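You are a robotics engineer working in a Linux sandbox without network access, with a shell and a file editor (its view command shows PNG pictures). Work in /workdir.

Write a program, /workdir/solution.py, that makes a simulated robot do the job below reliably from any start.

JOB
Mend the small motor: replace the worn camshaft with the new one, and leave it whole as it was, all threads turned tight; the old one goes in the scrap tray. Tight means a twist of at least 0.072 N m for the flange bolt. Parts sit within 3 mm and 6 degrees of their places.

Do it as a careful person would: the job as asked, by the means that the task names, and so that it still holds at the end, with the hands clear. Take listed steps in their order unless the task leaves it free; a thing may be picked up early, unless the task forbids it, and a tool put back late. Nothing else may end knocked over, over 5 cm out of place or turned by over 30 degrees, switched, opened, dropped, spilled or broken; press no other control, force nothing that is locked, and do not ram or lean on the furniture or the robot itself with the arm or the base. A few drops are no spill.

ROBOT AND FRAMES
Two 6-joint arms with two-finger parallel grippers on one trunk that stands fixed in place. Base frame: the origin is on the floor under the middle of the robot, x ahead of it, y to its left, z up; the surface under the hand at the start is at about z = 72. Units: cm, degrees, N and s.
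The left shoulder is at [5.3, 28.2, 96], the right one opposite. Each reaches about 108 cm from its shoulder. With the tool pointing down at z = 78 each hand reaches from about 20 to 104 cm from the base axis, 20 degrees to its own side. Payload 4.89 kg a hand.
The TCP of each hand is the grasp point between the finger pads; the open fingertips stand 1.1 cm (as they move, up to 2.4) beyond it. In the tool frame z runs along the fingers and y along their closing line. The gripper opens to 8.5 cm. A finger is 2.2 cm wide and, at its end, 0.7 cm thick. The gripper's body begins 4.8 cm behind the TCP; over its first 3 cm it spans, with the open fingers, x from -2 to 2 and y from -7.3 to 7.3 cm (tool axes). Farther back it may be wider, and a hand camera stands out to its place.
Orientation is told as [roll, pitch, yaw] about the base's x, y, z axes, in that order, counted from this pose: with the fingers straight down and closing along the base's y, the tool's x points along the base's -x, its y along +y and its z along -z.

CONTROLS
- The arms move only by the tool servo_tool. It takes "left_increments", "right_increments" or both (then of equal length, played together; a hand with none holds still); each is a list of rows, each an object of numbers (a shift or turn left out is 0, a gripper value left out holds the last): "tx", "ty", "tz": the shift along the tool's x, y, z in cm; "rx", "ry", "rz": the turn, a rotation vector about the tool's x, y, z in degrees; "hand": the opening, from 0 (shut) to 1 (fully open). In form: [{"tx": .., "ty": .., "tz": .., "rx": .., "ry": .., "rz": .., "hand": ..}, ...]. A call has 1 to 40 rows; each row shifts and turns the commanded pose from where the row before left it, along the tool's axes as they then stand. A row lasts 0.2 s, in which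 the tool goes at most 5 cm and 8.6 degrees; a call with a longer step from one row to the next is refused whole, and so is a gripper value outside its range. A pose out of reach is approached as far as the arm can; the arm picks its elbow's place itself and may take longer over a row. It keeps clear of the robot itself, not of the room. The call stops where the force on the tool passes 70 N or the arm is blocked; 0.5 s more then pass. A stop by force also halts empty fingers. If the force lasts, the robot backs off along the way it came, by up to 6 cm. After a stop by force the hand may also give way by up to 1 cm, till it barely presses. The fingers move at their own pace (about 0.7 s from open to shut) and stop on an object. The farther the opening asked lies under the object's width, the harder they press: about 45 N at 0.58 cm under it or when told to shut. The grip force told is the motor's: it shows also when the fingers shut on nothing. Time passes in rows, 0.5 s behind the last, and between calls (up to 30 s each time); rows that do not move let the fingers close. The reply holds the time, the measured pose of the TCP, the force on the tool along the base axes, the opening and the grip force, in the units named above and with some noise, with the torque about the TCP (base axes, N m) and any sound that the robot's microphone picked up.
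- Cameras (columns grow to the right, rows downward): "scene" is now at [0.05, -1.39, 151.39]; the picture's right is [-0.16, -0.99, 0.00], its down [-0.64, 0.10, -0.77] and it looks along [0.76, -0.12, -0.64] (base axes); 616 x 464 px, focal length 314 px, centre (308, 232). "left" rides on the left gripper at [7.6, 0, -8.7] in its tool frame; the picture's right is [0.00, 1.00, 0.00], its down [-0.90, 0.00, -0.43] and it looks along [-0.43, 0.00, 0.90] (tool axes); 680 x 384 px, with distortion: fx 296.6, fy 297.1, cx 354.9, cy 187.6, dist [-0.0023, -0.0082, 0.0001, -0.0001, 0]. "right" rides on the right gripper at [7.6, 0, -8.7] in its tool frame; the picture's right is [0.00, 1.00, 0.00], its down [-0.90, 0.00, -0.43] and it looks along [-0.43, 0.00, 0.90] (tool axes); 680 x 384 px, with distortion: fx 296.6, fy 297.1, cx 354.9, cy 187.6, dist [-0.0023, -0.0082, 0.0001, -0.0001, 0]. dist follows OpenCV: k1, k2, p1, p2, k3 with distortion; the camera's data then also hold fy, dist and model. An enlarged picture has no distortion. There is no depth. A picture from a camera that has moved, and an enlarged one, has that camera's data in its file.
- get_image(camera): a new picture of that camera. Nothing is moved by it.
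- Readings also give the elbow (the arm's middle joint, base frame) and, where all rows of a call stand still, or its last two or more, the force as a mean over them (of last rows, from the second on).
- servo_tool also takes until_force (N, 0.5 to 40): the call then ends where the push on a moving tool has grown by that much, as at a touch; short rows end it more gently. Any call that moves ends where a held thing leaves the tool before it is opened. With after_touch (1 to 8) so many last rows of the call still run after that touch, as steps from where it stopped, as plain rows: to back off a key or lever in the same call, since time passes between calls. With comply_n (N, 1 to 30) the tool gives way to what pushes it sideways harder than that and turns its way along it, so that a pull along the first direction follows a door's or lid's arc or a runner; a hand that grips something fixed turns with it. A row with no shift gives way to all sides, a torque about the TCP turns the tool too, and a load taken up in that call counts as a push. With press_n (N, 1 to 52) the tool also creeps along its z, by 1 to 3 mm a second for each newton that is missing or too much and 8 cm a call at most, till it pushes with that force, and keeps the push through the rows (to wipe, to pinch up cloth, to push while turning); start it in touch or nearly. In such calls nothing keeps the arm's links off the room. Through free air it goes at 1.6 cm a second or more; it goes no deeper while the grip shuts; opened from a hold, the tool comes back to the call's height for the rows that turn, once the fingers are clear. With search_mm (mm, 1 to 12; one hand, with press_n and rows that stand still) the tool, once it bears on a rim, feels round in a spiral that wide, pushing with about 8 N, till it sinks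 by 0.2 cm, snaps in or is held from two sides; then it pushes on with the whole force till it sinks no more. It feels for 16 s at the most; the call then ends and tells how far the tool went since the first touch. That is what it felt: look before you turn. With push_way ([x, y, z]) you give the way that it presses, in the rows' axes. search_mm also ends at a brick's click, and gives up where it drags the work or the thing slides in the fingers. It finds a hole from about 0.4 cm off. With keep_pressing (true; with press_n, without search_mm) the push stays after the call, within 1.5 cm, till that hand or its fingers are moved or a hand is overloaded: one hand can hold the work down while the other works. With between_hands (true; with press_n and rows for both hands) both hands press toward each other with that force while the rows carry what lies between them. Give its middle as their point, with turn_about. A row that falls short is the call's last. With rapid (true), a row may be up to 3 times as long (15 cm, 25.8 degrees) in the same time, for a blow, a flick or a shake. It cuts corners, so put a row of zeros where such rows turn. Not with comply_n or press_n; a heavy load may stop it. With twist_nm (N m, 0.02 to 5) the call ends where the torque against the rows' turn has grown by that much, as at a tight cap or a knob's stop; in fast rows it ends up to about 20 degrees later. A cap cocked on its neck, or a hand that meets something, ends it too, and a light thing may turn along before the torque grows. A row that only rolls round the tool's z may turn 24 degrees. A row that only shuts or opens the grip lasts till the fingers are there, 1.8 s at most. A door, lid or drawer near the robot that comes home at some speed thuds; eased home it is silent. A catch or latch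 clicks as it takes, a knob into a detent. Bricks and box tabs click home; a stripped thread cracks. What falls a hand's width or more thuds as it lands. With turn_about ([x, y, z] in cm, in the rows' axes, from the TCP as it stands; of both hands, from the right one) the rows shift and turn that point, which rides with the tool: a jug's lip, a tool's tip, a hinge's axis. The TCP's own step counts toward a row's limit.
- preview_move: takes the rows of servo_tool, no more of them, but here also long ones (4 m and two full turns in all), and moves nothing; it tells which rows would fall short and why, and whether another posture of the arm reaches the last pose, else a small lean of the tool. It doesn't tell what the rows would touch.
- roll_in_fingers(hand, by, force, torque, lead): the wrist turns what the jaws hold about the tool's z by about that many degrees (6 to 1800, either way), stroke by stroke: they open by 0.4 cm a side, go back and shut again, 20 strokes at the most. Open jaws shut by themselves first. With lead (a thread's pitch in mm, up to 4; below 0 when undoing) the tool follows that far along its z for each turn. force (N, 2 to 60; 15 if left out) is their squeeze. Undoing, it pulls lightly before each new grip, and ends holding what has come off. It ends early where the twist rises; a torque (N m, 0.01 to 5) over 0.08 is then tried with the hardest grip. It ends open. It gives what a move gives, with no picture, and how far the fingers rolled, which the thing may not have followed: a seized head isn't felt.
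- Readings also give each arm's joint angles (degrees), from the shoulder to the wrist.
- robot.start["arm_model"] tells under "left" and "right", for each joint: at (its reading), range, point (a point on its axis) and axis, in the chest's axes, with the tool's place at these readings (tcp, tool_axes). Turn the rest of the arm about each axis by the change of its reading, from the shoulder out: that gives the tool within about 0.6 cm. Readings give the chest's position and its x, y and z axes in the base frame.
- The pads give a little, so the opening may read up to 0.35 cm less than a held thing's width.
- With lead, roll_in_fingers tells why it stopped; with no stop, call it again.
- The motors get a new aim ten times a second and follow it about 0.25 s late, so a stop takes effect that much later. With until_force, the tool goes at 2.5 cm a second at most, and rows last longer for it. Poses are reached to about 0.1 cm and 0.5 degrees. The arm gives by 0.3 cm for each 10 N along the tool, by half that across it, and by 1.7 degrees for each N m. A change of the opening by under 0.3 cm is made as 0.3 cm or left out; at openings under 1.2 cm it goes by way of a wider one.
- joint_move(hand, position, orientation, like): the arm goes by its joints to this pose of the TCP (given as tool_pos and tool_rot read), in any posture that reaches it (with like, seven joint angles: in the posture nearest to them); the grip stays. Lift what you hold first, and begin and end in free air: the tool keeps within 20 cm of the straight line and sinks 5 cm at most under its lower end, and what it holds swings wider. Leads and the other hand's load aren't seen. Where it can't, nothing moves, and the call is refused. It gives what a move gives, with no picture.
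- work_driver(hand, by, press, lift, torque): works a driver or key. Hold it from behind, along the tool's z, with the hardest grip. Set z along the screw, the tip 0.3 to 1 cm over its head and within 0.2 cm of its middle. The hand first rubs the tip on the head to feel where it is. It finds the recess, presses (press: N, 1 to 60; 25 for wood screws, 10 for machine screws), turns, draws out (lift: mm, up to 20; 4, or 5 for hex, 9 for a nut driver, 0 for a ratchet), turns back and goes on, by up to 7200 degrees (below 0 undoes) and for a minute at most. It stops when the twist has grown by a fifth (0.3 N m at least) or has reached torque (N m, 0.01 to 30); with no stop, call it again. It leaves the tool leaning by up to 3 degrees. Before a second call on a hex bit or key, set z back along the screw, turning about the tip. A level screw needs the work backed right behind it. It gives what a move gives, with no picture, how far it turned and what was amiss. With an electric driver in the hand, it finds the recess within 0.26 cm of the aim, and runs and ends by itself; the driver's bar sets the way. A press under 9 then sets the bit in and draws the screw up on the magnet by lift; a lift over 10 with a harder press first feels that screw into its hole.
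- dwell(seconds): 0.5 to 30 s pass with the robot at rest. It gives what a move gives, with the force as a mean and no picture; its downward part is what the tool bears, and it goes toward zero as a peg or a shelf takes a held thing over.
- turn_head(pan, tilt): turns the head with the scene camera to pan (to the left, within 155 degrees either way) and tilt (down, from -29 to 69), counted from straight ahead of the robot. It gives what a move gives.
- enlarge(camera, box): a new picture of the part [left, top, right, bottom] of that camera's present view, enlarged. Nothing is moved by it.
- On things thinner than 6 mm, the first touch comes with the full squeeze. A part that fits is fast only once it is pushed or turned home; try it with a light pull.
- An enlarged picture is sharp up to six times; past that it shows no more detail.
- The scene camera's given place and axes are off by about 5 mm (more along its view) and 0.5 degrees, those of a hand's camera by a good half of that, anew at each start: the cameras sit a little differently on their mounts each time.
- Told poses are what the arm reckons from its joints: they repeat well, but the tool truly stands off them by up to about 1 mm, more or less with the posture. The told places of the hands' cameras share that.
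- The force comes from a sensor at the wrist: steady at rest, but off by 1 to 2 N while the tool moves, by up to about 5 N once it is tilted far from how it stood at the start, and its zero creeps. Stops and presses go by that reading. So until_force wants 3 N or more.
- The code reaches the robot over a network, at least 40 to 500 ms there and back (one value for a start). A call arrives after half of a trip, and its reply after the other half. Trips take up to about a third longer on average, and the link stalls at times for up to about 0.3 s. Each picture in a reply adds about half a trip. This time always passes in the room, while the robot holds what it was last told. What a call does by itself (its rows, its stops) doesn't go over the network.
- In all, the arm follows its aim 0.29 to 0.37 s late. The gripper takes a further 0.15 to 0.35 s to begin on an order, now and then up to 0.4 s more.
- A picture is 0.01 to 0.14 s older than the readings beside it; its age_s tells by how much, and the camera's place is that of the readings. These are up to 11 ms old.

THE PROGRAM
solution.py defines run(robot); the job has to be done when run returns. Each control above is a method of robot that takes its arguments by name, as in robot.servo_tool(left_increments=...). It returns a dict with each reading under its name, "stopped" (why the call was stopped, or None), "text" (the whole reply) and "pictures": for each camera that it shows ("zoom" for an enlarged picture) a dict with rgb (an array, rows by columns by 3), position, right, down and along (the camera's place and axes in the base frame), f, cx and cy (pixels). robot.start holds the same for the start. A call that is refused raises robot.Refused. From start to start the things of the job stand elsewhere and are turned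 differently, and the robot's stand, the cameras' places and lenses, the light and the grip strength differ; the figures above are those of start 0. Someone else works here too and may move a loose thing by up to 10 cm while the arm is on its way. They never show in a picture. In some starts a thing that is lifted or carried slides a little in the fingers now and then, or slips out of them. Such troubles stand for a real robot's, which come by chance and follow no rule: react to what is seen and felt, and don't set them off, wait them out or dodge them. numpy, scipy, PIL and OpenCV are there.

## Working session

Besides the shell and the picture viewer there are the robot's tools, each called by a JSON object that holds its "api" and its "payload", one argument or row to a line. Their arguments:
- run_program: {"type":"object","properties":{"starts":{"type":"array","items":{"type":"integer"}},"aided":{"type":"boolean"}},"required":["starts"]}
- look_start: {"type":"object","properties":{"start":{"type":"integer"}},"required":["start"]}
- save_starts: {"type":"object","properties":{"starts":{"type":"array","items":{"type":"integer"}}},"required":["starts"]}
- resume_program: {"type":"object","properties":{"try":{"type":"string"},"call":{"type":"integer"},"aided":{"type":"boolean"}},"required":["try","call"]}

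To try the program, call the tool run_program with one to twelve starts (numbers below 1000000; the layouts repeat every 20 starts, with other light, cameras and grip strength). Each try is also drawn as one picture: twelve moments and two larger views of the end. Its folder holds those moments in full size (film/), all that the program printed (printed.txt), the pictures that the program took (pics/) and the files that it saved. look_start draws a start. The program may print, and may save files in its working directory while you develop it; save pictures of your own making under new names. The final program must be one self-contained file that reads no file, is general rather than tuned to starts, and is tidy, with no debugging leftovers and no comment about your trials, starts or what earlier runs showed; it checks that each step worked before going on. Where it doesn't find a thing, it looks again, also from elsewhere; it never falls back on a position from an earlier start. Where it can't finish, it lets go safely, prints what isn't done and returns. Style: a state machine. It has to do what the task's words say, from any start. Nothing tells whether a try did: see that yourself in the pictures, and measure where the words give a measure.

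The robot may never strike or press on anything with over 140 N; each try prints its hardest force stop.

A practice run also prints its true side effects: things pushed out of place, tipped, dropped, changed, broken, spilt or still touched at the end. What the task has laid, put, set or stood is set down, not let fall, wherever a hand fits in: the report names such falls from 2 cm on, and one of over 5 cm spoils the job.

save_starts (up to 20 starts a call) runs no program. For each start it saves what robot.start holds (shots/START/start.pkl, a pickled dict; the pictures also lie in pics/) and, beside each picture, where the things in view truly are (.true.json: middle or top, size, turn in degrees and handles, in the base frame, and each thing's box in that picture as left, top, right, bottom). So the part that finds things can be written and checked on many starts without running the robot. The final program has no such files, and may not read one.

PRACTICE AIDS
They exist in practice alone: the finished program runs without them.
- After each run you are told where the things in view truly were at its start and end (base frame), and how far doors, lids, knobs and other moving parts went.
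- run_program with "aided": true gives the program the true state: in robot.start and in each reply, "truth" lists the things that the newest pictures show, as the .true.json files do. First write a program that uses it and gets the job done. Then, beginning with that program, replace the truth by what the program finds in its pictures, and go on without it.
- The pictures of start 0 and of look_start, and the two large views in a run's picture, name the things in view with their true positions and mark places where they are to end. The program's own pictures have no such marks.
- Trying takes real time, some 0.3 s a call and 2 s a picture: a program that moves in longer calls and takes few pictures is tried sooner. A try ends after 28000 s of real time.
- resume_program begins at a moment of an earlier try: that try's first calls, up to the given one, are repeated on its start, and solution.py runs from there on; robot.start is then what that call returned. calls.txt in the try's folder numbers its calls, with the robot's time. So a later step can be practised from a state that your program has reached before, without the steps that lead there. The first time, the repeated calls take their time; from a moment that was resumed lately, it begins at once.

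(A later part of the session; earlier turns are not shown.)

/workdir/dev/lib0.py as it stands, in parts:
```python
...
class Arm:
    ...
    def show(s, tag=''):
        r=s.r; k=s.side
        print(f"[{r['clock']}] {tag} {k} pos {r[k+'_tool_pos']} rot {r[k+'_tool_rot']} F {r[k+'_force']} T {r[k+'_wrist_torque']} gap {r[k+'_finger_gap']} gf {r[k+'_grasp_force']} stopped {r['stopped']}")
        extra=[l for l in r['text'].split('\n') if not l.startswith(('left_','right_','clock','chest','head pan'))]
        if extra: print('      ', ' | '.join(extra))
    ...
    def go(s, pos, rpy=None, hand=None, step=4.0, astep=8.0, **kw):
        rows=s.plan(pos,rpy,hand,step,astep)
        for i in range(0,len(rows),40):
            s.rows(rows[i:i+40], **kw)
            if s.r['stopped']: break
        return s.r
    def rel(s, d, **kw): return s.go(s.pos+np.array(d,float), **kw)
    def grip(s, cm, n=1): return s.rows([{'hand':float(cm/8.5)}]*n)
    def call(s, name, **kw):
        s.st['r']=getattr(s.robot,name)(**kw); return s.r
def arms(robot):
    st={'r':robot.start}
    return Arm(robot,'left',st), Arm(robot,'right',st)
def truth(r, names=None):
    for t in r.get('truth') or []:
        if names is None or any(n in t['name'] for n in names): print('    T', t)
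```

{"api": "run_program", "payload": {
  "starts": [0],
  "aided": true
}}

```text
start 0: the program ran to its end; ended at 19 s after 15 calls; force stops 0; side effects: none; picture: runs/003_start0/film.png
truly, at the start (base frame, cm): new camshaft middle [75.5, -17.5, 78.7], turned 10.0 degrees; side cover middle [80.4, 5.0, 87.4], turned -90.0 degrees; flange bolt middle [72.8, 12.6, 86.1], turned -90.0 degrees; flange bolt middle [76.5, -4.1, 86.1], turned -90.0 degrees; flange bolt middle [86.1, 14.1, 86.1], turned -90.0 degrees; scrap tray top [91.5, -23.2, 73.9], turned -90.0 degrees; small motor middle [81.5, 2.4, 82.7], turned -90.0 degrees
truly, at the end (base frame, cm): new camshaft middle [75.5, -17.5, 78.7], turned 10.0 degrees; side cover middle [80.4, 5.0, 87.4], turned -90.0 degrees; flange bolt middle [72.8, 12.6, 86.1], turned -90.0 degrees; flange bolt middle [76.5, -4.1, 86.1], turned -90.0 degrees; flange bolt middle [88.0, 1.8, 86.1], turned -90.0 degrees; flange bolt middle [86.1, 14.1, 86.1], turned -90.0 degrees; scrap tray top [91.5, -23.2, 73.9], turned -90.0 degrees; scrap tray middle [91.5, -23.2, 75.1], turned -90.0 degrees; small motor middle [81.5, 2.4, 82.7], turned -90.0 degrees; wire brush middle [84.0, -40.0, 74.0], turned -6.0 degrees; engine board middle [86.5, 3.0, 74.4], turned -90.0 degrees; spanner middle [102.2, 49.9, 77.8], turned 178.0 degrees; 12 mm tee wrench middle [102.8, 53.2, 78.2], turned -92.0 degrees; spanner middle [100.8, 51.9, 74.7], turned -13.0 degrees; tool basket middle [102.2, 53.9, 76.2], turned -90.0 degrees; scrubbing brush middle [93.7, -53.0, 76.2], turned 5.0 degrees
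 a turn about the tool's z of: [160.0, -180.0]
[17.6]  right pos [77.01, -20.01, 89.99] rot [0.1, 0.0, -0.1] F [0.1, 0.2, 0.5] T [-0.02, 0.01, 0.03] gap 8.51 gf 0.1 stopped None
       right joints allow a turn about the tool's z of: [160.0, -180.0]
    T {'name': 'new camshaft', 'centre': [75.5, -17.5, 78.7], 'size': [6.5, 6.5, 9.6], 'yaw': 10.0, 'tilt': 0, 'foot_top_z': [73.9, 83.5]}
    T {'name': 'side cover', 'centre': [80.4, 5.0, 87.4], 'size': [20.0, 17.1, 5.2], 'yaw': -90.0, 'tilt': 0, 'foot_top_z': [84.8, 90.0]}
    T {'name': 'flange bolt', 'centre': [72.8, 12.6, 86.1], 'size': [1.7, 1.7, 4.9], 'yaw': -90.0, 'tilt': 0, 'foot_top_z': [83.7, 88.6]}
    T {'name': 'flange bolt', 'centre': [76.5, -4.1, 86.1], 'size': [1.7, 1.7, 4.9], 'yaw': -90.0, 'tilt': 0, 'foot_top_z': [83.7, 88.6]}
    T {'name': 'flange bolt', 'centre': [88.0, 1.8, 86.1], 'size': [1.7, 1.7, 4.9], 'yaw': -90.0, 'tilt': 0, 'foot_top_z': [83.7, 88.6]}
    T {'name': 'flange bolt', 'centre': [86.1, 14.1, 86.1], 'size': [1.7, 1.7, 4.9], 'yaw': -90.0, 'tilt': 0, 'foot_top_z': [83.7, 88.6]}
    T {'name': 'scrap tray', 'top': [91.5, -23.2, 73.9], 'size': [14.0, 16.0], 'yaw': -90.0}
    T {'name': 'scrap tray', 'centre': [91.5, -23.2, 75.1], 'size': [15.0, 17.0, 3.2], 'yaw': -90.0, 'tilt': 0, 'foot_top_z': [73.5, 76.7]}
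    T {'name': 'small motor', 'centre': [81.5, 2.4, 82.7], 'size': [25.2, 19.3, 18.5], 'yaw': -90.0, 'tilt': 0, 'foot_top_z': [73.5, 92.0]}
    T {'name': 'wire brush', 'centre': [84.0, -40.0, 74.0], 'size': [26.6, 3.0, 4.0], 'yaw': -6.0, 'tilt': 0, 'foot_top_z': [72.0, 76.0], 'handles': [[76.4, -39.2, 75.3]]}
    T {'name': 'engine board', 'centre': [86.5, 3.0, 74.4], 'size': [72.0, 31.0, 4.9], 'yaw': -90.0, 'tilt': 0, 'foot_top_z': [72.0, 76.9]}
    T {'name': 'spanner', 'centre': [102.2, 49.9, 77.8], 'size': [24.6, 3.8, 0.6], 'yaw': 178.0, 'tilt': 11, 'foot_top_z': [77.1, 78.5]}
    T {'name': '12 mm tee wrench', 'centre': [102.8, 53.2, 78.2], 'size': [16.2, 16.2, 1.8], 'yaw': -92.0, 'tilt': 20, 'foot_top_z': [74.1, 82.3]}
    T {'name': 'spanner', 'centre': [100.8, 51.9, 74.7], 'size': [18.8, 2.9, 0.6], 'yaw': -13.0, 'tilt': 7, 'foot_top_z': [74.1, 75.3]}
    T {'name': 'tool basket', 'centre': [102.2, 53.9, 76.2], 'size': [17.5, 27.2, 8.5], 'yaw': -90.0, 'tilt': 0, 'foot_top_z': [72.0, 80.5]}
    T {'name': 'scrubbing brush', 'centre': [93.7, -53.0, 76.2], 'size': [16.3, 6.3, 8.4], 'yaw': 5.0, 'tilt': 0, 'foot_top_z': [72.0, 80.4], 'handles': [[92.7, -53.1, 79.5]]}
```

```bash
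cd /workdir; grep -v "^    T" runs/003_start0/printed.txt; ls runs/003_start0/pics; cat runs/003_start0/calls.txt
cat > dev/mont.py <<'EOF'
import sys, cv2, numpy as np, os
# usage: mont.py out cols scale files...
out, cols, sc = sys.argv[1], int(sys.argv[2]), float(sys.argv[3])
ims=[]
for f in sys.argv[4:]:
    im=cv2.imread(f)
    if sc!=1: im=cv2.resize(im,None,fx=sc,fy=sc,interpolation=cv2.INTER_AREA if sc<1 else cv2.INTER_CUBIC)
    p=f.split('/')
    cv2.putText(im,(p[1] if len(p)>2 else '')+' '+p[-1][:-4],(3,12),0,0.4,(0,0,255),1)
    ims.append(im)
h=max(i.shape[0] for i in ims); w=max(i.shape[1] for i in ims)
rows=(len(ims)+cols-1)//cols
M=np.zeros((rows*h,cols*w,3),np.uint8)
for k,i in enumerate(ims):
    M[k//cols*h:k//cols*h+i.shape[0],k%cols*w:k%cols*w+i.shape[1]]=i
cv2.imwrite(out,M)
EOF
python3 dev/mont.py tmp/a.png 2 1 $(ls runs/003_start0/pics/*.png | grep -v 000_)
```

```text
[2.1]  left pos [77.99, 7.97, 104.03] rot [0.1, 0.1, 0.0] F [-0.1, 0.0, -0.7] T [-0.02, -0.02, -0.01] gap 8.51 gf 0.0 stopped None
       left joints allow a turn about the tool's z of: [190.0, -160.0]
clock: 2.1
left_tool_pos: [77.99, 7.97, 104.03]
left_tool_rot: [0.1, 0.1, 0.0]
left_force: [-0.1, 0.0, -0.7]
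left_wrist_torque: [-0.02, -0.02, -0.01]
left_finger_gap: 8.51
left_grasp_force: 0.0
left_joint angles: [15.6, 43.7, 0.0, 44.0, 87.6, 90.1, 15.6]
left_elbow: [34.09, 33.4, 126.68]
right_tool_pos: [51.28, -22.53, 113.22]
right_tool_rot: [0.1, 0.0, -0.1]
right_force: [-0.5, -0.6, 0.3]
right_wrist_torque: [0.09, -0.05, 0.01]
right_finger_gap: 8.51
right_grasp_force: 0.0
right_joint angles: [7.5, -2.4, 0.0, 93.9, 91.6, 89.9, 7.5]
right_elbow: [4.1, -41.49, 138.51]
left joints allow a turn about the tool's z of: [190.0, -160.0]
chest position: [0.03, -0.01, 96.0]
chest axes: [[1.0, -0.0001, 0.0001], [0.0001, 1.0, 0.0], [-0.0001, 0.0, 1.0]]
head pan, tilt: [-9.2, 40.1]
dict_keys(['stopped', 'text', 'clock', 'left_tool_pos', 'left_tool_rot', 'left_force', 'left_wrist_torque', 'left_finger_gap', 'left_grasp_force', 'left_joint angles', 'left_elbow', 'right_tool_pos', 'right_tool_rot', 'right_force', 'right_wrist_torque', 'right_finger_gap', 'right_grasp_force', 'right_joint angles', 'right_elbow', "left joints allow a turn about the tool's z of", 'chest position', 'chest axes', 'head pan, tilt', 'truth', 'pictures']) dict_keys([])
dict_keys(['stopped', 'text', 'taken', 'truth', 'pictures']) taken
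[4.2]  left pos [80.18, 7.24, 103.98] rot [0.1, 9.2, 0.0] F [0.1, 0.2, 0.6] T [-0.05, 0.01, 0.02] gap 8.51 gf 0.1 stopped None
       left hand out of reach, approached as far as the arm can: row 2 (row 2: joint 3 at its end (1 is at the shoulder); short by 0.8 cm and 3.0 degrees) | left joints allow a turn about the tool's z of: [190.0, -160.0]
(385, 680, 3)
[6.8]  left pos [83.98, 6.07, 98.03] rot [-0.1, 0.4, 0.0] F [-0.7, -0.3, 0.0] T [0.03, -0.1, -0.01] gap 8.51 gf 0.2 stopped None
       left joints allow a turn about the tool's z of: [190.0, -160.0]
[9.8]  left pos [94.97, 27.89, 90.01] rot [-0.3, -0.1, 0.0] F [-0.1, 0.0, 0.0] T [0.02, -0.01, 0.01] gap 8.51 gf 0.0 stopped None
       left joints allow a turn about the tool's z of: [170.0, -170.0]
[13.0]  left pos [80.15, 27.99, 94.92] rot [0.2, -0.4, -0.1] F [-0.1, -0.5, -0.2] T [0.07, -0.02, 0.0] gap 8.51 gf 0.2 stopped None
       left joints allow a turn about the tool's z of: [170.0, -170.0]
[16.1]  right pos [76.99, -20.03, 100.02] rot [0.1, 0.1, 0.0] F [-0.2, -0.3, 0.6] T [0.06, -0.03, 0.0] gap 8.51 gf 0.0 stopped None
       right joints allow a turn about the tool's z of: [160.0, -180.0]
[17.6]  right pos [77.01, -20.01, 89.99] rot [0.1, 0.0, -0.1] F [0.1, 0.2, 0.5] T [-0.02, 0.01, 0.03] gap 8.51 gf 0.1 stopped None
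       right joints allow a turn about the tool's z of: [160.0, -180.0]
000_left.json
000_left.png
000_right.json
000_right.png
000_scene.json
000_scene.png
002_left.json
002_left.png
004_left.json
004_left.png
005_zoom.json
005_zoom.png
008_left.json
008_left.png
010_left.json
010_left.png
013_left.json
013_left.png
017_right.json
017_right.png
018_zoom.json
018_zoom.png
1 2.1 s servo_tool
2 2.4 s get_image
3 4.2 s servo_tool
4 4.5 s get_image
5 5.1 s enlarge
6 6.8 s servo_tool
7 7.3 s get_image
8 9.8 s servo_tool
9 10.2 s get_image
10 13.0 s servo_tool
11 13.3 s get_image
12 16.1 s servo_tool
13 17.6 s servo_tool
14 18.0 s get_image
15 18.6 s enlarge
```

View /workdir/tmp/a.png

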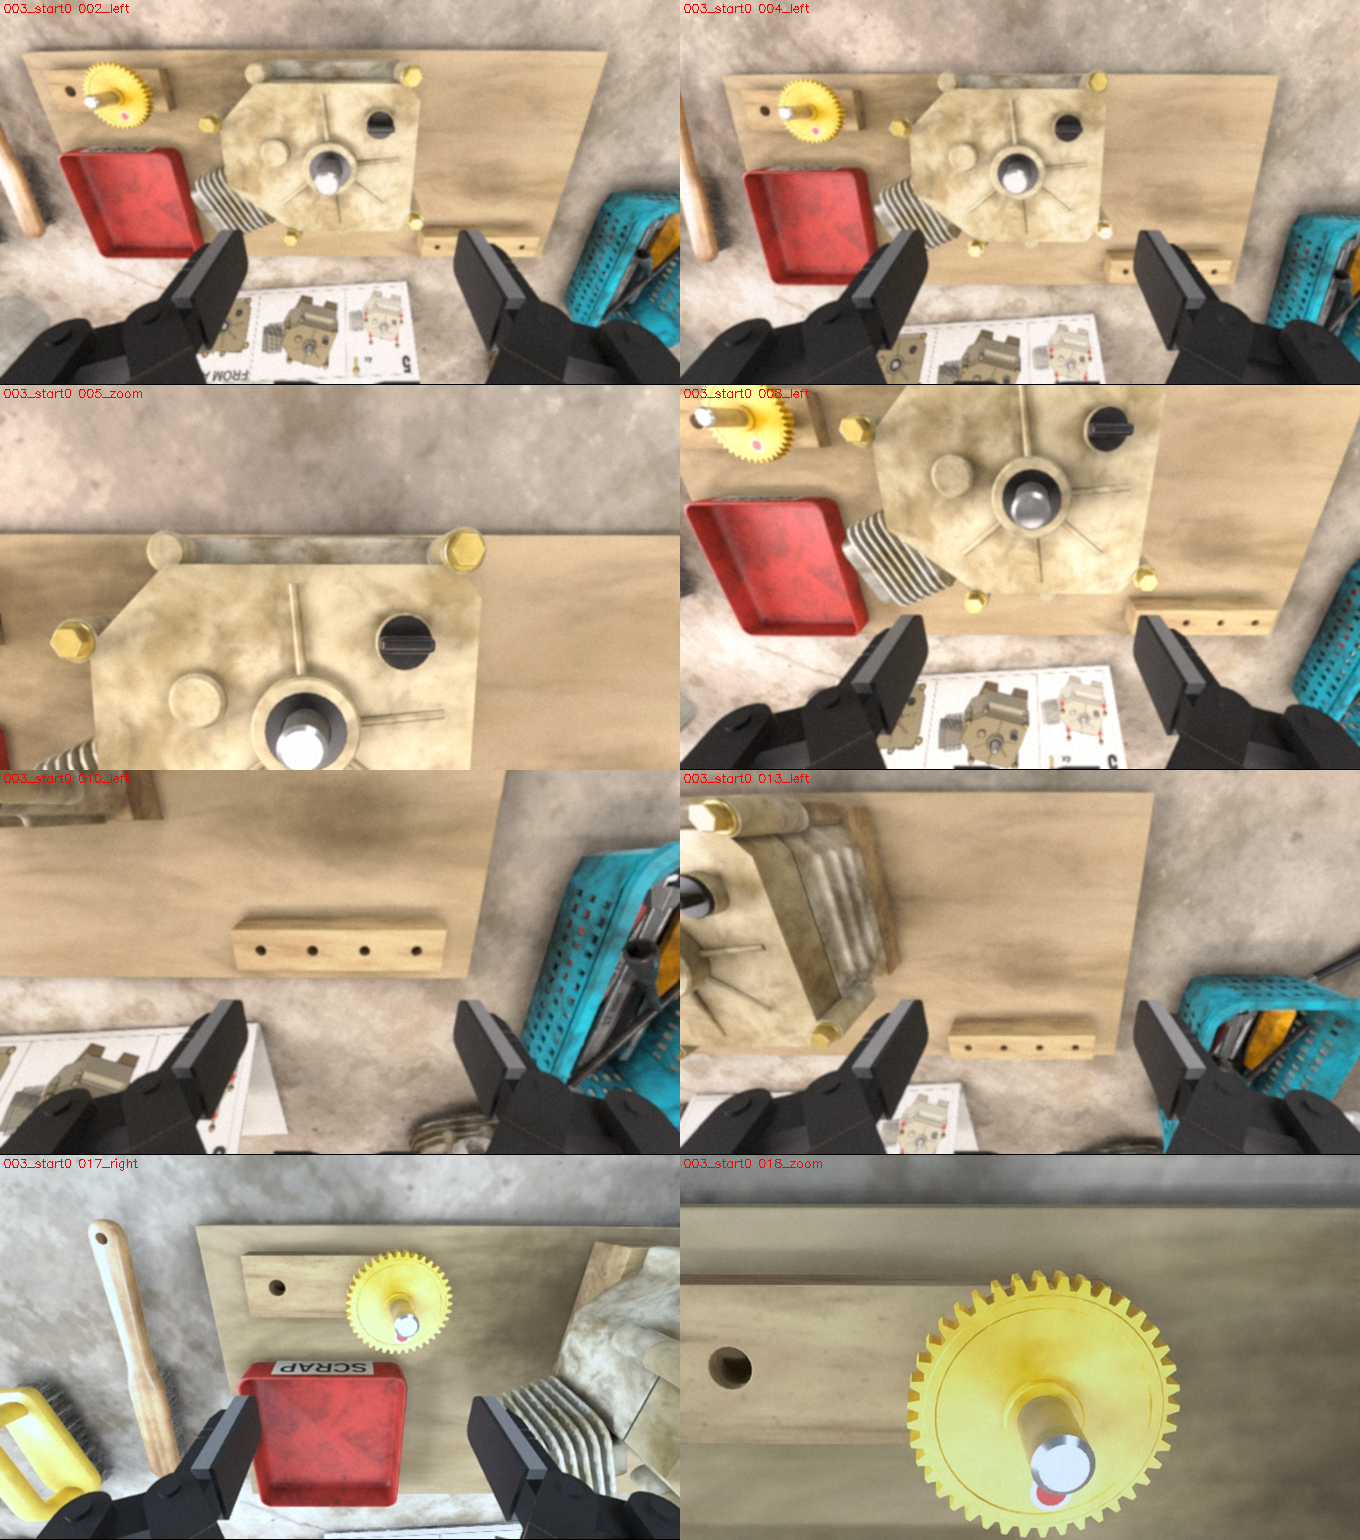

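```bash
cd /workdir; sed -i "s/('left_','right_','clock','chest','head pan')/('left_','right_','clock','chest','head pan','left joints','right joints')/" dev/lib0.py
cat > dev/e2.py <<'EOF'
def run(robot):
    L,R=arms(robot)
    L.go([80,28,80],[0,0,0],hand=0); L.show()
    L.rel([0,0,-6],step=0.2,until_force=3); L.show('touch board closed')
    L.call('dwell',seconds=0.5); L.show()
    for g in (1.3,3,5,8.5):
        L.rel([0,0,1]); L.grip(g)
        L.rel([0,0,-3],step=0.1,until_force=3); L.show('touch board %s'%g)
    L.go([80,28,96],hand=3/8.5)
    L.go([72.8,12.65,96],[0,0,0]); L.show()
    r=robot.get_image(camera='left')
    L.go([72.8,12.65,92],[0,0,0]); L.show()
    r=robot.get_image(camera='left')
    r=robot.enlarge(camera='left', box=[265,150,445,300])
    L.go([72.8,12.65,90.45],[0,0,30],step=0.5); L.show()
    r=robot.enlarge(camera='left', box=[265,150,445,300])
    r=robot.enlarge(camera='scene', box=[195,210,255,255])
    L.call('roll_in_fingers',hand='left',by=-720,lead=-1.25); L.show('roll')
    r=robot.enlarge(camera='left', box=[265,150,445,300]); truth(r,['bolt'])
    r=robot.enlarge(camera='scene', box=[195,210,255,255])
    L.call('roll_in_fingers',hand='left',by=-1800,lead=-1.25); L.show('roll')
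    r=robot.enlarge(camera='left', box=[265,150,445,300]); truth(r,['bolt'])
    r=robot.enlarge(camera='scene', box=[195,210,255,255])
EOF
cat dev/lib0.py dev/e2.py > solution.py
```

```text
(no output)
```

{"api": "run_program", "payload": {
  "starts": [0],
  "aided": true
}}

```text
start 0: the program ran to its end; ended at 182 s after 30 calls; force stops 0; side effects: none; picture: runs/004_start0/film.png
truly, at the start (base frame, cm): new camshaft middle [75.5, -17.5, 78.7], turned 10.0 degrees; side cover middle [80.4, 5.0, 87.4], turned -90.0 degrees; flange bolt middle [72.8, 12.6, 86.1], turned -90.0 degrees; flange bolt middle [76.5, -4.1, 86.1], turned -90.0 degrees; flange bolt middle [86.1, 14.1, 86.1], turned -90.0 degrees; scrap tray top [91.5, -23.2, 73.9], turned -90.0 degrees; small motor middle [81.5, 2.4, 82.7], turned -90.0 degrees
truly, at the end (base frame, cm): new camshaft middle [75.5, -17.5, 78.7], turned 10.0 degrees; side cover middle [80.4, 5.0, 87.4], turned -90.0 degrees; flange bolt middle [72.8, 12.6, 86.7], turned 20.0 degrees; flange bolt middle [76.5, -4.1, 86.1], turned -90.0 degrees; flange bolt middle [86.1, 14.1, 86.1], turned -90.0 degrees; scrap tray top [91.5, -23.2, 73.9], turned -90.0 degrees; small motor middle [81.5, 2.4, 82.7], turned -90.0 degrees; engine board middle [86.5, 3.0, 74.4], turned -90.0 degrees; scrap tray middle [91.5, -23.2, 75.1], turned -90.0 degrees
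ch board 5 left pos [80.02, 28.04, 75.57] rot [0.0, 0.1, 0.0] F [0.2, 0.1, 0.6] T [0.0, 0.01, 0.01] gap 5.01 gf 0.1 stopped stopped in row 15 (left hand): the force on the tool changed by as much as was asked; the commanded pose now lies on the row's line, as far along as the tool got
       stopped in row 15 (left hand): the force on the tool changed by as much as was asked; the commanded pose now lies on the row's line, as far along as the tool got
[37.4] touch board 8.5 left pos [80.04, 28.01, 74.58] rot [0.0, 0.1, 0.0] F [-0.1, -0.3, 0.8] T [0.07, -0.02, 0.01] gap 8.48 gf 0.3 stopped stopped in row 23 (left hand): the force on the tool changed by as much as was asked; the commanded pose now lies on the row's line, as far along as the tool got
       stopped in row 23 (left hand): the force on the tool changed by as much as was asked; the commanded pose now lies on the row's line, as far along as the tool got
[41.7]  left pos [72.79, 12.6, 95.97] rot [0.1, 0.0, 0.0] F [0.5, -0.3, -0.3] T [0.05, 0.07, -0.02] gap 2.97 gf 0.1 stopped None
[43.4]  left pos [72.84, 12.71, 91.99] rot [0.0, 0.1, 0.0] F [-1.1, 0.2, 0.4] T [-0.04, -0.15, 0.0] gap 2.97 gf 0.1 stopped None
[46.2]  left pos [72.82, 12.63, 90.38] rot [0.1, 0.1, 30.0] F [0.0, 0.0, 0.4] T [-0.01, -0.01, 0.0] gap 2.97 gf 0.1 stopped None
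[113.0] roll left pos [72.76, 12.69, 90.68] rot [-0.3, -0.2, 29.9] F [0.3, 0.3, 0.2] T [-0.06, 0.06, 0.0] gap 1.88 gf 0.1 stopped None
       fingers rolled: -720.0 | strokes: 6
    T {'name': 'flange bolt', 'centre': [72.8, 12.6, 86.4], 'size': [1.7, 1.7, 4.9], 'yaw': -90.0, 'tilt': 0, 'foot_top_z': [83.9, 88.8]}
    T {'name': 'flange bolt', 'centre': [76.5, -4.1, 86.1], 'size': [1.7, 1.7, 4.9], 'yaw': -90.0, 'tilt': 0, 'foot_top_z': [83.7, 88.6]}
    T {'name': 'flange bolt', 'centre': [86.1, 14.1, 86.1], 'size': [1.7, 1.7, 4.9], 'yaw': -90.0, 'tilt': 0, 'foot_top_z': [83.7, 88.6]}
[180.9] roll left pos [72.73, 12.64, 91.0] rot [-0.5, -0.1, 140.0] F [0.0, -0.3, -0.2] T [0.05, -0.01, -0.01] gap 1.88 gf 0.1 stopped None
       fingers rolled: -830.0 | strokes: 6
    T {'name': 'flange bolt', 'centre': [72.8, 12.6, 86.7], 'size': [1.7, 1.7, 4.9], 'yaw': 20.0, 'tilt': 0, 'foot_top_z': [84.2, 89.1]}
    T {'name': 'flange bolt', 'centre': [76.5, -4.1, 86.1], 'size': [1.7, 1.7, 4.9], 'yaw': -90.0, 'tilt': 0, 'foot_top_z': [83.7, 88.6]}
    T {'name': 'flange bolt', 'centre': [86.1, 14.1, 86.1], 'size': [1.7, 1.7, 4.9], 'yaw': -90.0, 'tilt': 0, 'foot_top_z': [83.7, 88.6]}
```

```bash
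cd /workdir; d=$(ls -d runs/* | tail -1); cat $d/printed.txt; python3 dev/mont.py tmp/a.png 2 1 $(ls $d/pics/*.png | grep -v 000_)
```

```text
[2.6]  left pos [80.04, 28.01, 79.93] rot [-0.1, 0.2, 0.0] F [-0.6, -0.1, 0.9] T [0.02, -0.08, 0.0] gap 0.0 gf 31.2 stopped None
[8.1] touch board closed left pos [80.01, 28.03, 75.87] rot [-0.1, 0.1, 0.0] F [-0.5, 0.2, 0.9] T [-0.02, -0.04, 0.01] gap 0.0 gf 32.0 stopped stopped in row 23 (left hand): the force on the tool changed by as much as was asked; the commanded pose now lies on the row's line, as far along as the tool got
       stopped in row 23 (left hand): the force on the tool changed by as much as was asked; the commanded pose now lies on the row's line, as far along as the tool got
[9.6]  left pos [80.01, 28.03, 75.87] rot [-0.1, 0.1, 0.0] F [0.0, 0.1, 0.3] T [-0.02, 0.0, 0.02] gap 0.0 gf 31.8 stopped None
[15.8] touch board 1.3 left pos [79.99, 28.1, 75.91] rot [0.0, 0.1, 0.0] F [-0.5, -0.2, 0.2] T [0.02, -0.07, 0.0] gap 1.29 gf 0.0 stopped stopped in row 13 (left hand): the force on the tool changed by as much as was asked; the commanded pose now lies on the row's line, as far along as the tool got
       stopped in row 13 (left hand): the force on the tool changed by as much as was asked; the commanded pose now lies on the row's line, as far along as the tool got
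[22.2] touch board 3 left pos [79.99, 28.06, 75.87] rot [0.0, 0.1, 0.0] F [-0.2, 0.2, 1.2] T [-0.01, -0.03, 0.0] gap 3.0 gf 0.0 stopped stopped in row 14 (left hand): the force on the tool changed by as much as was asked; the commanded pose now lies on the row's line, as far along as the tool got
       stopped in row 14 (left hand): the force on the tool changed by as much as was asked; the commanded pose now lies on the row's line, as far along as the tool got
[28.8] touch board 5 left pos [80.02, 28.04, 75.57] rot [0.0, 0.1, 0.0] F [0.2, 0.1, 0.6] T [0.0, 0.01, 0.01] gap 5.01 gf 0.1 stopped stopped in row 15 (left hand): the force on the tool changed by as much as was asked; the commanded pose now lies on the row's line, as far along as the tool got
       stopped in row 15 (left hand): the force on the tool changed by as much as was asked; the commanded pose now lies on the row's line, as far along as the tool got
[37.4] touch board 8.5 left pos [80.04, 28.01, 74.58] rot [0.0, 0.1, 0.0] F [-0.1, -0.3, 0.8] T [0.07, -0.02, 0.01] gap 8.48 gf 0.3 stopped stopped in row 23 (left hand): the force on the tool changed by as much as was asked; the commanded pose now lies on the row's line, as far along as the tool got
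       stopped in row 23 (left hand): the force on the tool changed by as much as was asked; the commanded pose now lies on the row's line, as far along as the tool got
[41.7]  left pos [72.79, 12.6, 95.97] rot [0.1, 0.0, 0.0] F [0.5, -0.3, -0.3] T [0.05, 0.07, -0.02] gap 2.97 gf 0.1 stopped None
[43.4]  left pos [72.84, 12.71, 91.99] rot [0.0, 0.1, 0.0] F [-1.1, 0.2, 0.4] T [-0.04, -0.15, 0.0] gap 2.97 gf 0.1 stopped None
[46.2]  left pos [72.82, 12.63, 90.38] rot [0.1, 0.1, 30.0] F [0.0, 0.0, 0.4] T [-0.01, -0.01, 0.0] gap 2.97 gf 0.1 stopped None
[113.0] roll left pos [72.76, 12.69, 90.68] rot [-0.3, -0.2, 29.9] F [0.3, 0.3, 0.2] T [-0.06, 0.06, 0.0] gap 1.88 gf 0.1 stopped None
       fingers rolled: -720.0 | strokes: 6
    T {'name': 'flange bolt', 'centre': [72.8, 12.6, 86.4], 'size': [1.7, 1.7, 4.9], 'yaw': -90.0, 'tilt': 0, 'foot_top_z': [83.9, 88.8]}
    T {'name': 'flange bolt', 'centre': [76.5, -4.1, 86.1], 'size': [1.7, 1.7, 4.9], 'yaw': -90.0, 'tilt': 0, 'foot_top_z': [83.7, 88.6]}
    T {'name': 'flange bolt', 'centre': [86.1, 14.1, 86.1], 'size': [1.7, 1.7, 4.9], 'yaw': -90.0, 'tilt': 0, 'foot_top_z': [83.7, 88.6]}
[180.9] roll left pos [72.73, 12.64, 91.0] rot [-0.5, -0.1, 140.0] F [0.0, -0.3, -0.2] T [0.05, -0.01, -0.01] gap 1.88 gf 0.1 stopped None
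       fingers rolled: -830.0 | strokes: 6
    T {'name': 'flange bolt', 'centre': [72.8, 12.6, 86.7], 'size': [1.7, 1.7, 4.9], 'yaw': 20.0, 'tilt': 0, 'foot_top_z': [84.2, 89.1]}
    T {'name': 'flange bolt', 'centre': [76.5, -4.1, 86.1], 'size': [1.7, 1.7, 4.9], 'yaw': -90.0, 'tilt': 0, 'foot_top_z': [83.7, 88.6]}
    T {'name': 'flange bolt', 'centre': [86.1, 14.1, 86.1], 'size': [1.7, 1.7, 4.9], 'yaw': -90.0, 'tilt': 0, 'foot_top_z': [83.7, 88.6]}
```

View /workdir/tmp/a.png

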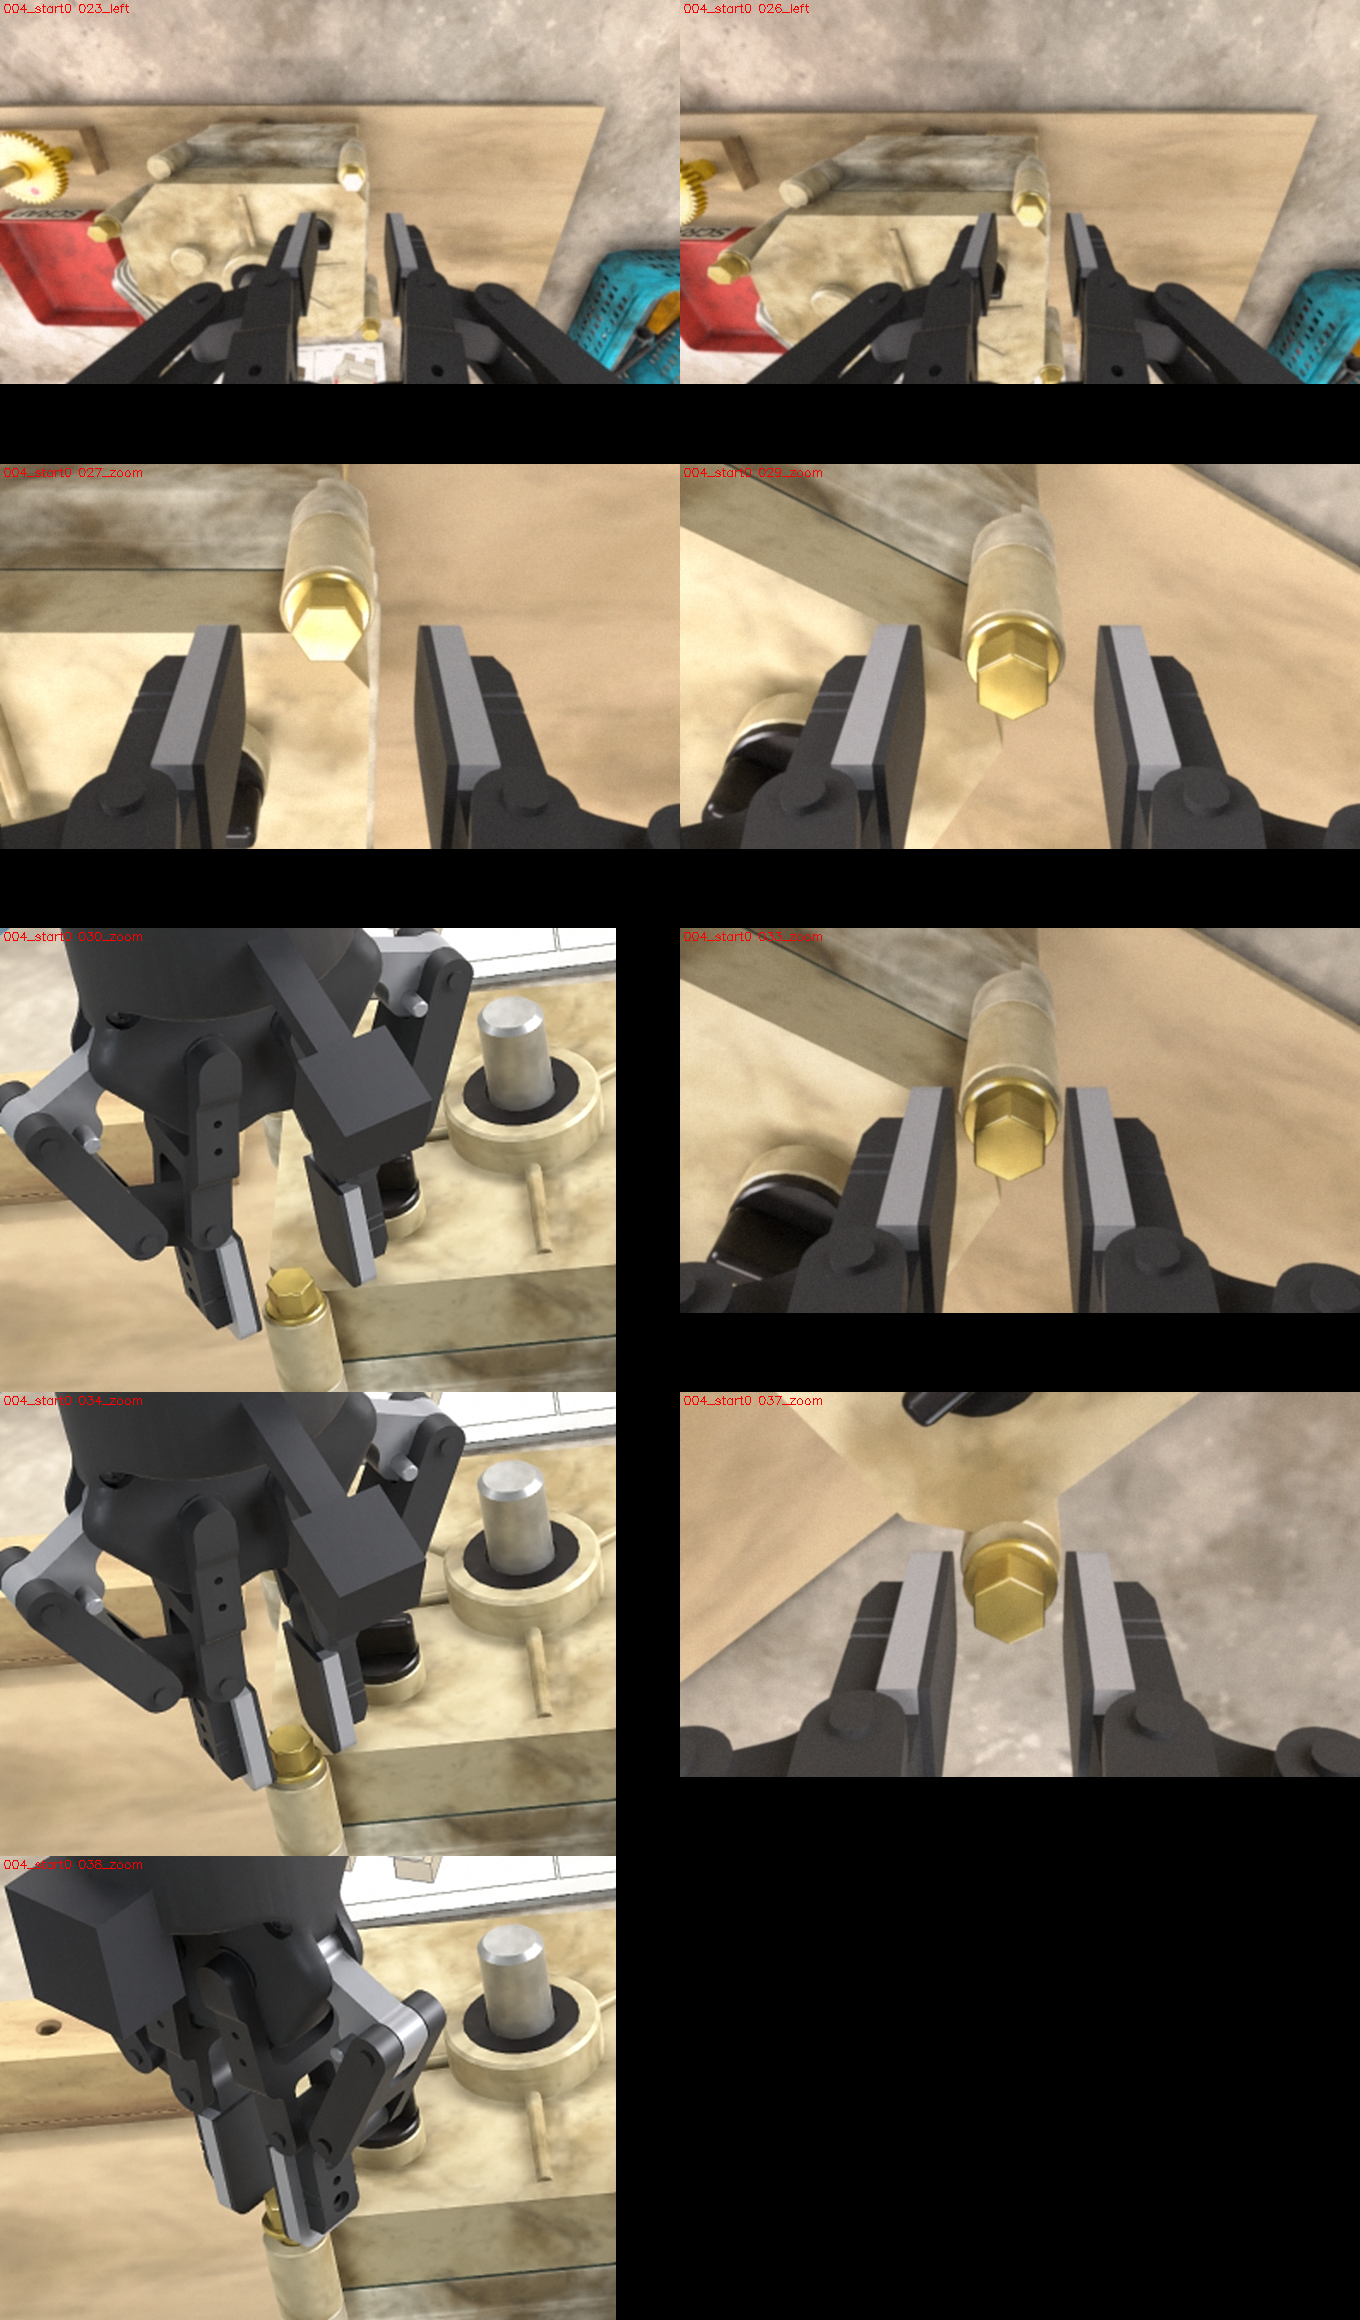

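```bash
cd /workdir; cat > dev/lib0.py <<'EOF'
import json, pickle, time
import numpy as np, cv2
from scipy.spatial.transform import Rotation as Rot
R0 = np.diag([-1.,1.,-1.])
T0=time.time()
def rmat(rpy): return Rot.from_euler('xyz', rpy, degrees=True).as_matrix() @ R0
def rv(v): return Rot.from_rotvec(v,degrees=True).as_matrix()
class Arm:
    def __init__(s, robot, side, st):
        s.robot, s.side, s.st = robot, side, st
        s.sync()
    def sync(s): s.p, s.Q = s.pos, s.R
    @property
    def r(s): return s.st['r']
    @property
    def pos(s): return np.array(s.r[s.side+'_tool_pos'],float)
    @property
    def R(s): return rmat(s.r[s.side+'_tool_rot'])
    @property
    def F(s): return np.array(s.r[s.side+'_force'],float)
    @property
    def gap(s): return s.r[s.side+'_finger_gap']
    @property
    def q(s): return s.r[s.side+'_joint angles']
    def show(s, tag=''):
        r=s.r; k=s.side
        print(f"[{r['clock']}|{time.time()-T0:.0f}] {tag} {k[0]} {r[k+'_tool_pos']} d{np.round(s.pos-s.p,2).tolist()} rot{r[k+'_tool_rot']} F{r[k+'_force']} T{r[k+'_wrist_torque']} gap {r[k+'_finger_gap']} gf {r[k+'_grasp_force']} q3,6 {s.q[3]} {s.q[6]}".replace(', ',' '))
        extra=[l for l in r['text'].split('\n') if not l.startswith(('left_','right_','clock','chest','head pan','left joints','right joints'))]
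        if extra: print('      ', ' | '.join(extra).replace("; the commanded pose now lies on the row's line, as far along as the tool got",''))
    def advance(s, rows):
        for w in rows:
            s.p = s.p + s.Q@np.array([w.get(k,0) for k in ('tx','ty','tz')])
            s.Q = s.Q@rv([w.get(k,0) for k in ('rx','ry','rz')])
    def rows(s, rows, **kw):
        s.st['r'] = s.robot.servo_tool(**{s.side+'_increments': rows}, **kw)
        s.advance(rows)
        if s.r['stopped'] or 'press_n' in kw or 'comply_n' in kw or 'out of reach' in s.r['text']: s.sync()
        return s.r
    def plan(s, pos, rpy=None, hand=None, step=4.0, astep=8.0):
        p0, Ra = s.p, s.Q
        Rb = Ra if rpy is None else (rmat(rpy) if np.ndim(rpy)==1 else rpy)
        d = np.array(pos,float)-p0
        v = Rot.from_matrix(Ra.T@Rb).as_rotvec(degrees=True)
        n = int(max(1, np.ceil(np.linalg.norm(d)/step), np.ceil(np.linalg.norm(v)/astep)))
        out=[]; R=Ra
        for i in range(n):
            t = R.T@d/n
            row=dict(tx=t[0],ty=t[1],tz=t[2],rx=v[0]/n,ry=v[1]/n,rz=v[2]/n)
            row={k:float(v) for k,v in row.items()}
            if hand is not None: row['hand']=float(hand/8.5)
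            out.append(row); R=R@rv(v/n)
        return out
    def go(s, pos, rpy=None, hand=None, step=4.0, astep=8.0, **kw):
        rows=s.plan(pos,rpy,hand,step,astep)
        for i in range(0,len(rows),40):
            s.rows(rows[i:i+40], **kw)
            if s.r['stopped']: break
        return s.r
    def rel(s, d, **kw): return s.go(s.p+np.array(d,float), **kw)
    def grip(s, cm, n=1): return s.rows([{'hand':float(cm/8.5)}]*n)
    def call(s, name, **kw):
        s.st['r']=getattr(s.robot,name)(**kw)
        if name!='dwell': s.sync()
        return s.r
def both(L,R,lr,rr,**kw):
    n=max(len(lr),len(rr)); lr=lr+[{}]*(n-len(lr)); rr=rr+[{}]*(n-len(rr))
    L.st['r']=L.robot.servo_tool(left_increments=lr,right_increments=rr,**kw)
    L.advance(lr); R.advance(rr)
    if L.r['stopped'] or 'out of reach' in L.r['text']: L.sync(); R.sync()
    return L.r
def spin(deg, dz=0, per=24):
    n=int(np.ceil(abs(deg)/per-1e-9))
    return [dict(rz=deg/n, **({'tz':dz/n} if dz else {}))]*n
def H(cm): return [{'hand':cm/8.5}]
def arms(robot):
    st={'r':robot.start}
    return Arm(robot,'left',st), Arm(robot,'right',st)
def truth(r, names=None):
    for t in r.get('truth') or []:
        if names is None or any(n in t['name'] for n in names): print('    T', t['name'], t.get('centre',t.get('top')), t['size'], t['yaw'], t.get('tilt'), t.get('foot_top_z'), t.get('handles',''))
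def origin(robot):
    t=[t for t in robot.start['truth'] if t['name']=='new camshaft'][0]
    return np.array([t['centre'][0]-75.5,t['centre'][1]+17.5,0])
EOF
cat > dev/e3.py <<'EOF'
def run(robot):
    L,R=arms(robot); o=origin(robot)
    print('T0',T0%10000)
    L.call('dwell',seconds=3); L.show()
    for rows,kw in ((spin(120),{}),(spin(-240,0.1),{}),(spin(240,-0.1,60),dict(rapid=True)),(spin(-240,0,40),dict(rapid=True)),(H(2),{}),(H(1.3),{}),(H(2),{})):
        try: L.rows(rows,**kw); L.show()
        except robot.Refused as e: print('refused',e)
    print('T1',time.time()%10000)
EOF
cat dev/lib0.py dev/e3.py > solution.py
```

```text
(no output)
```

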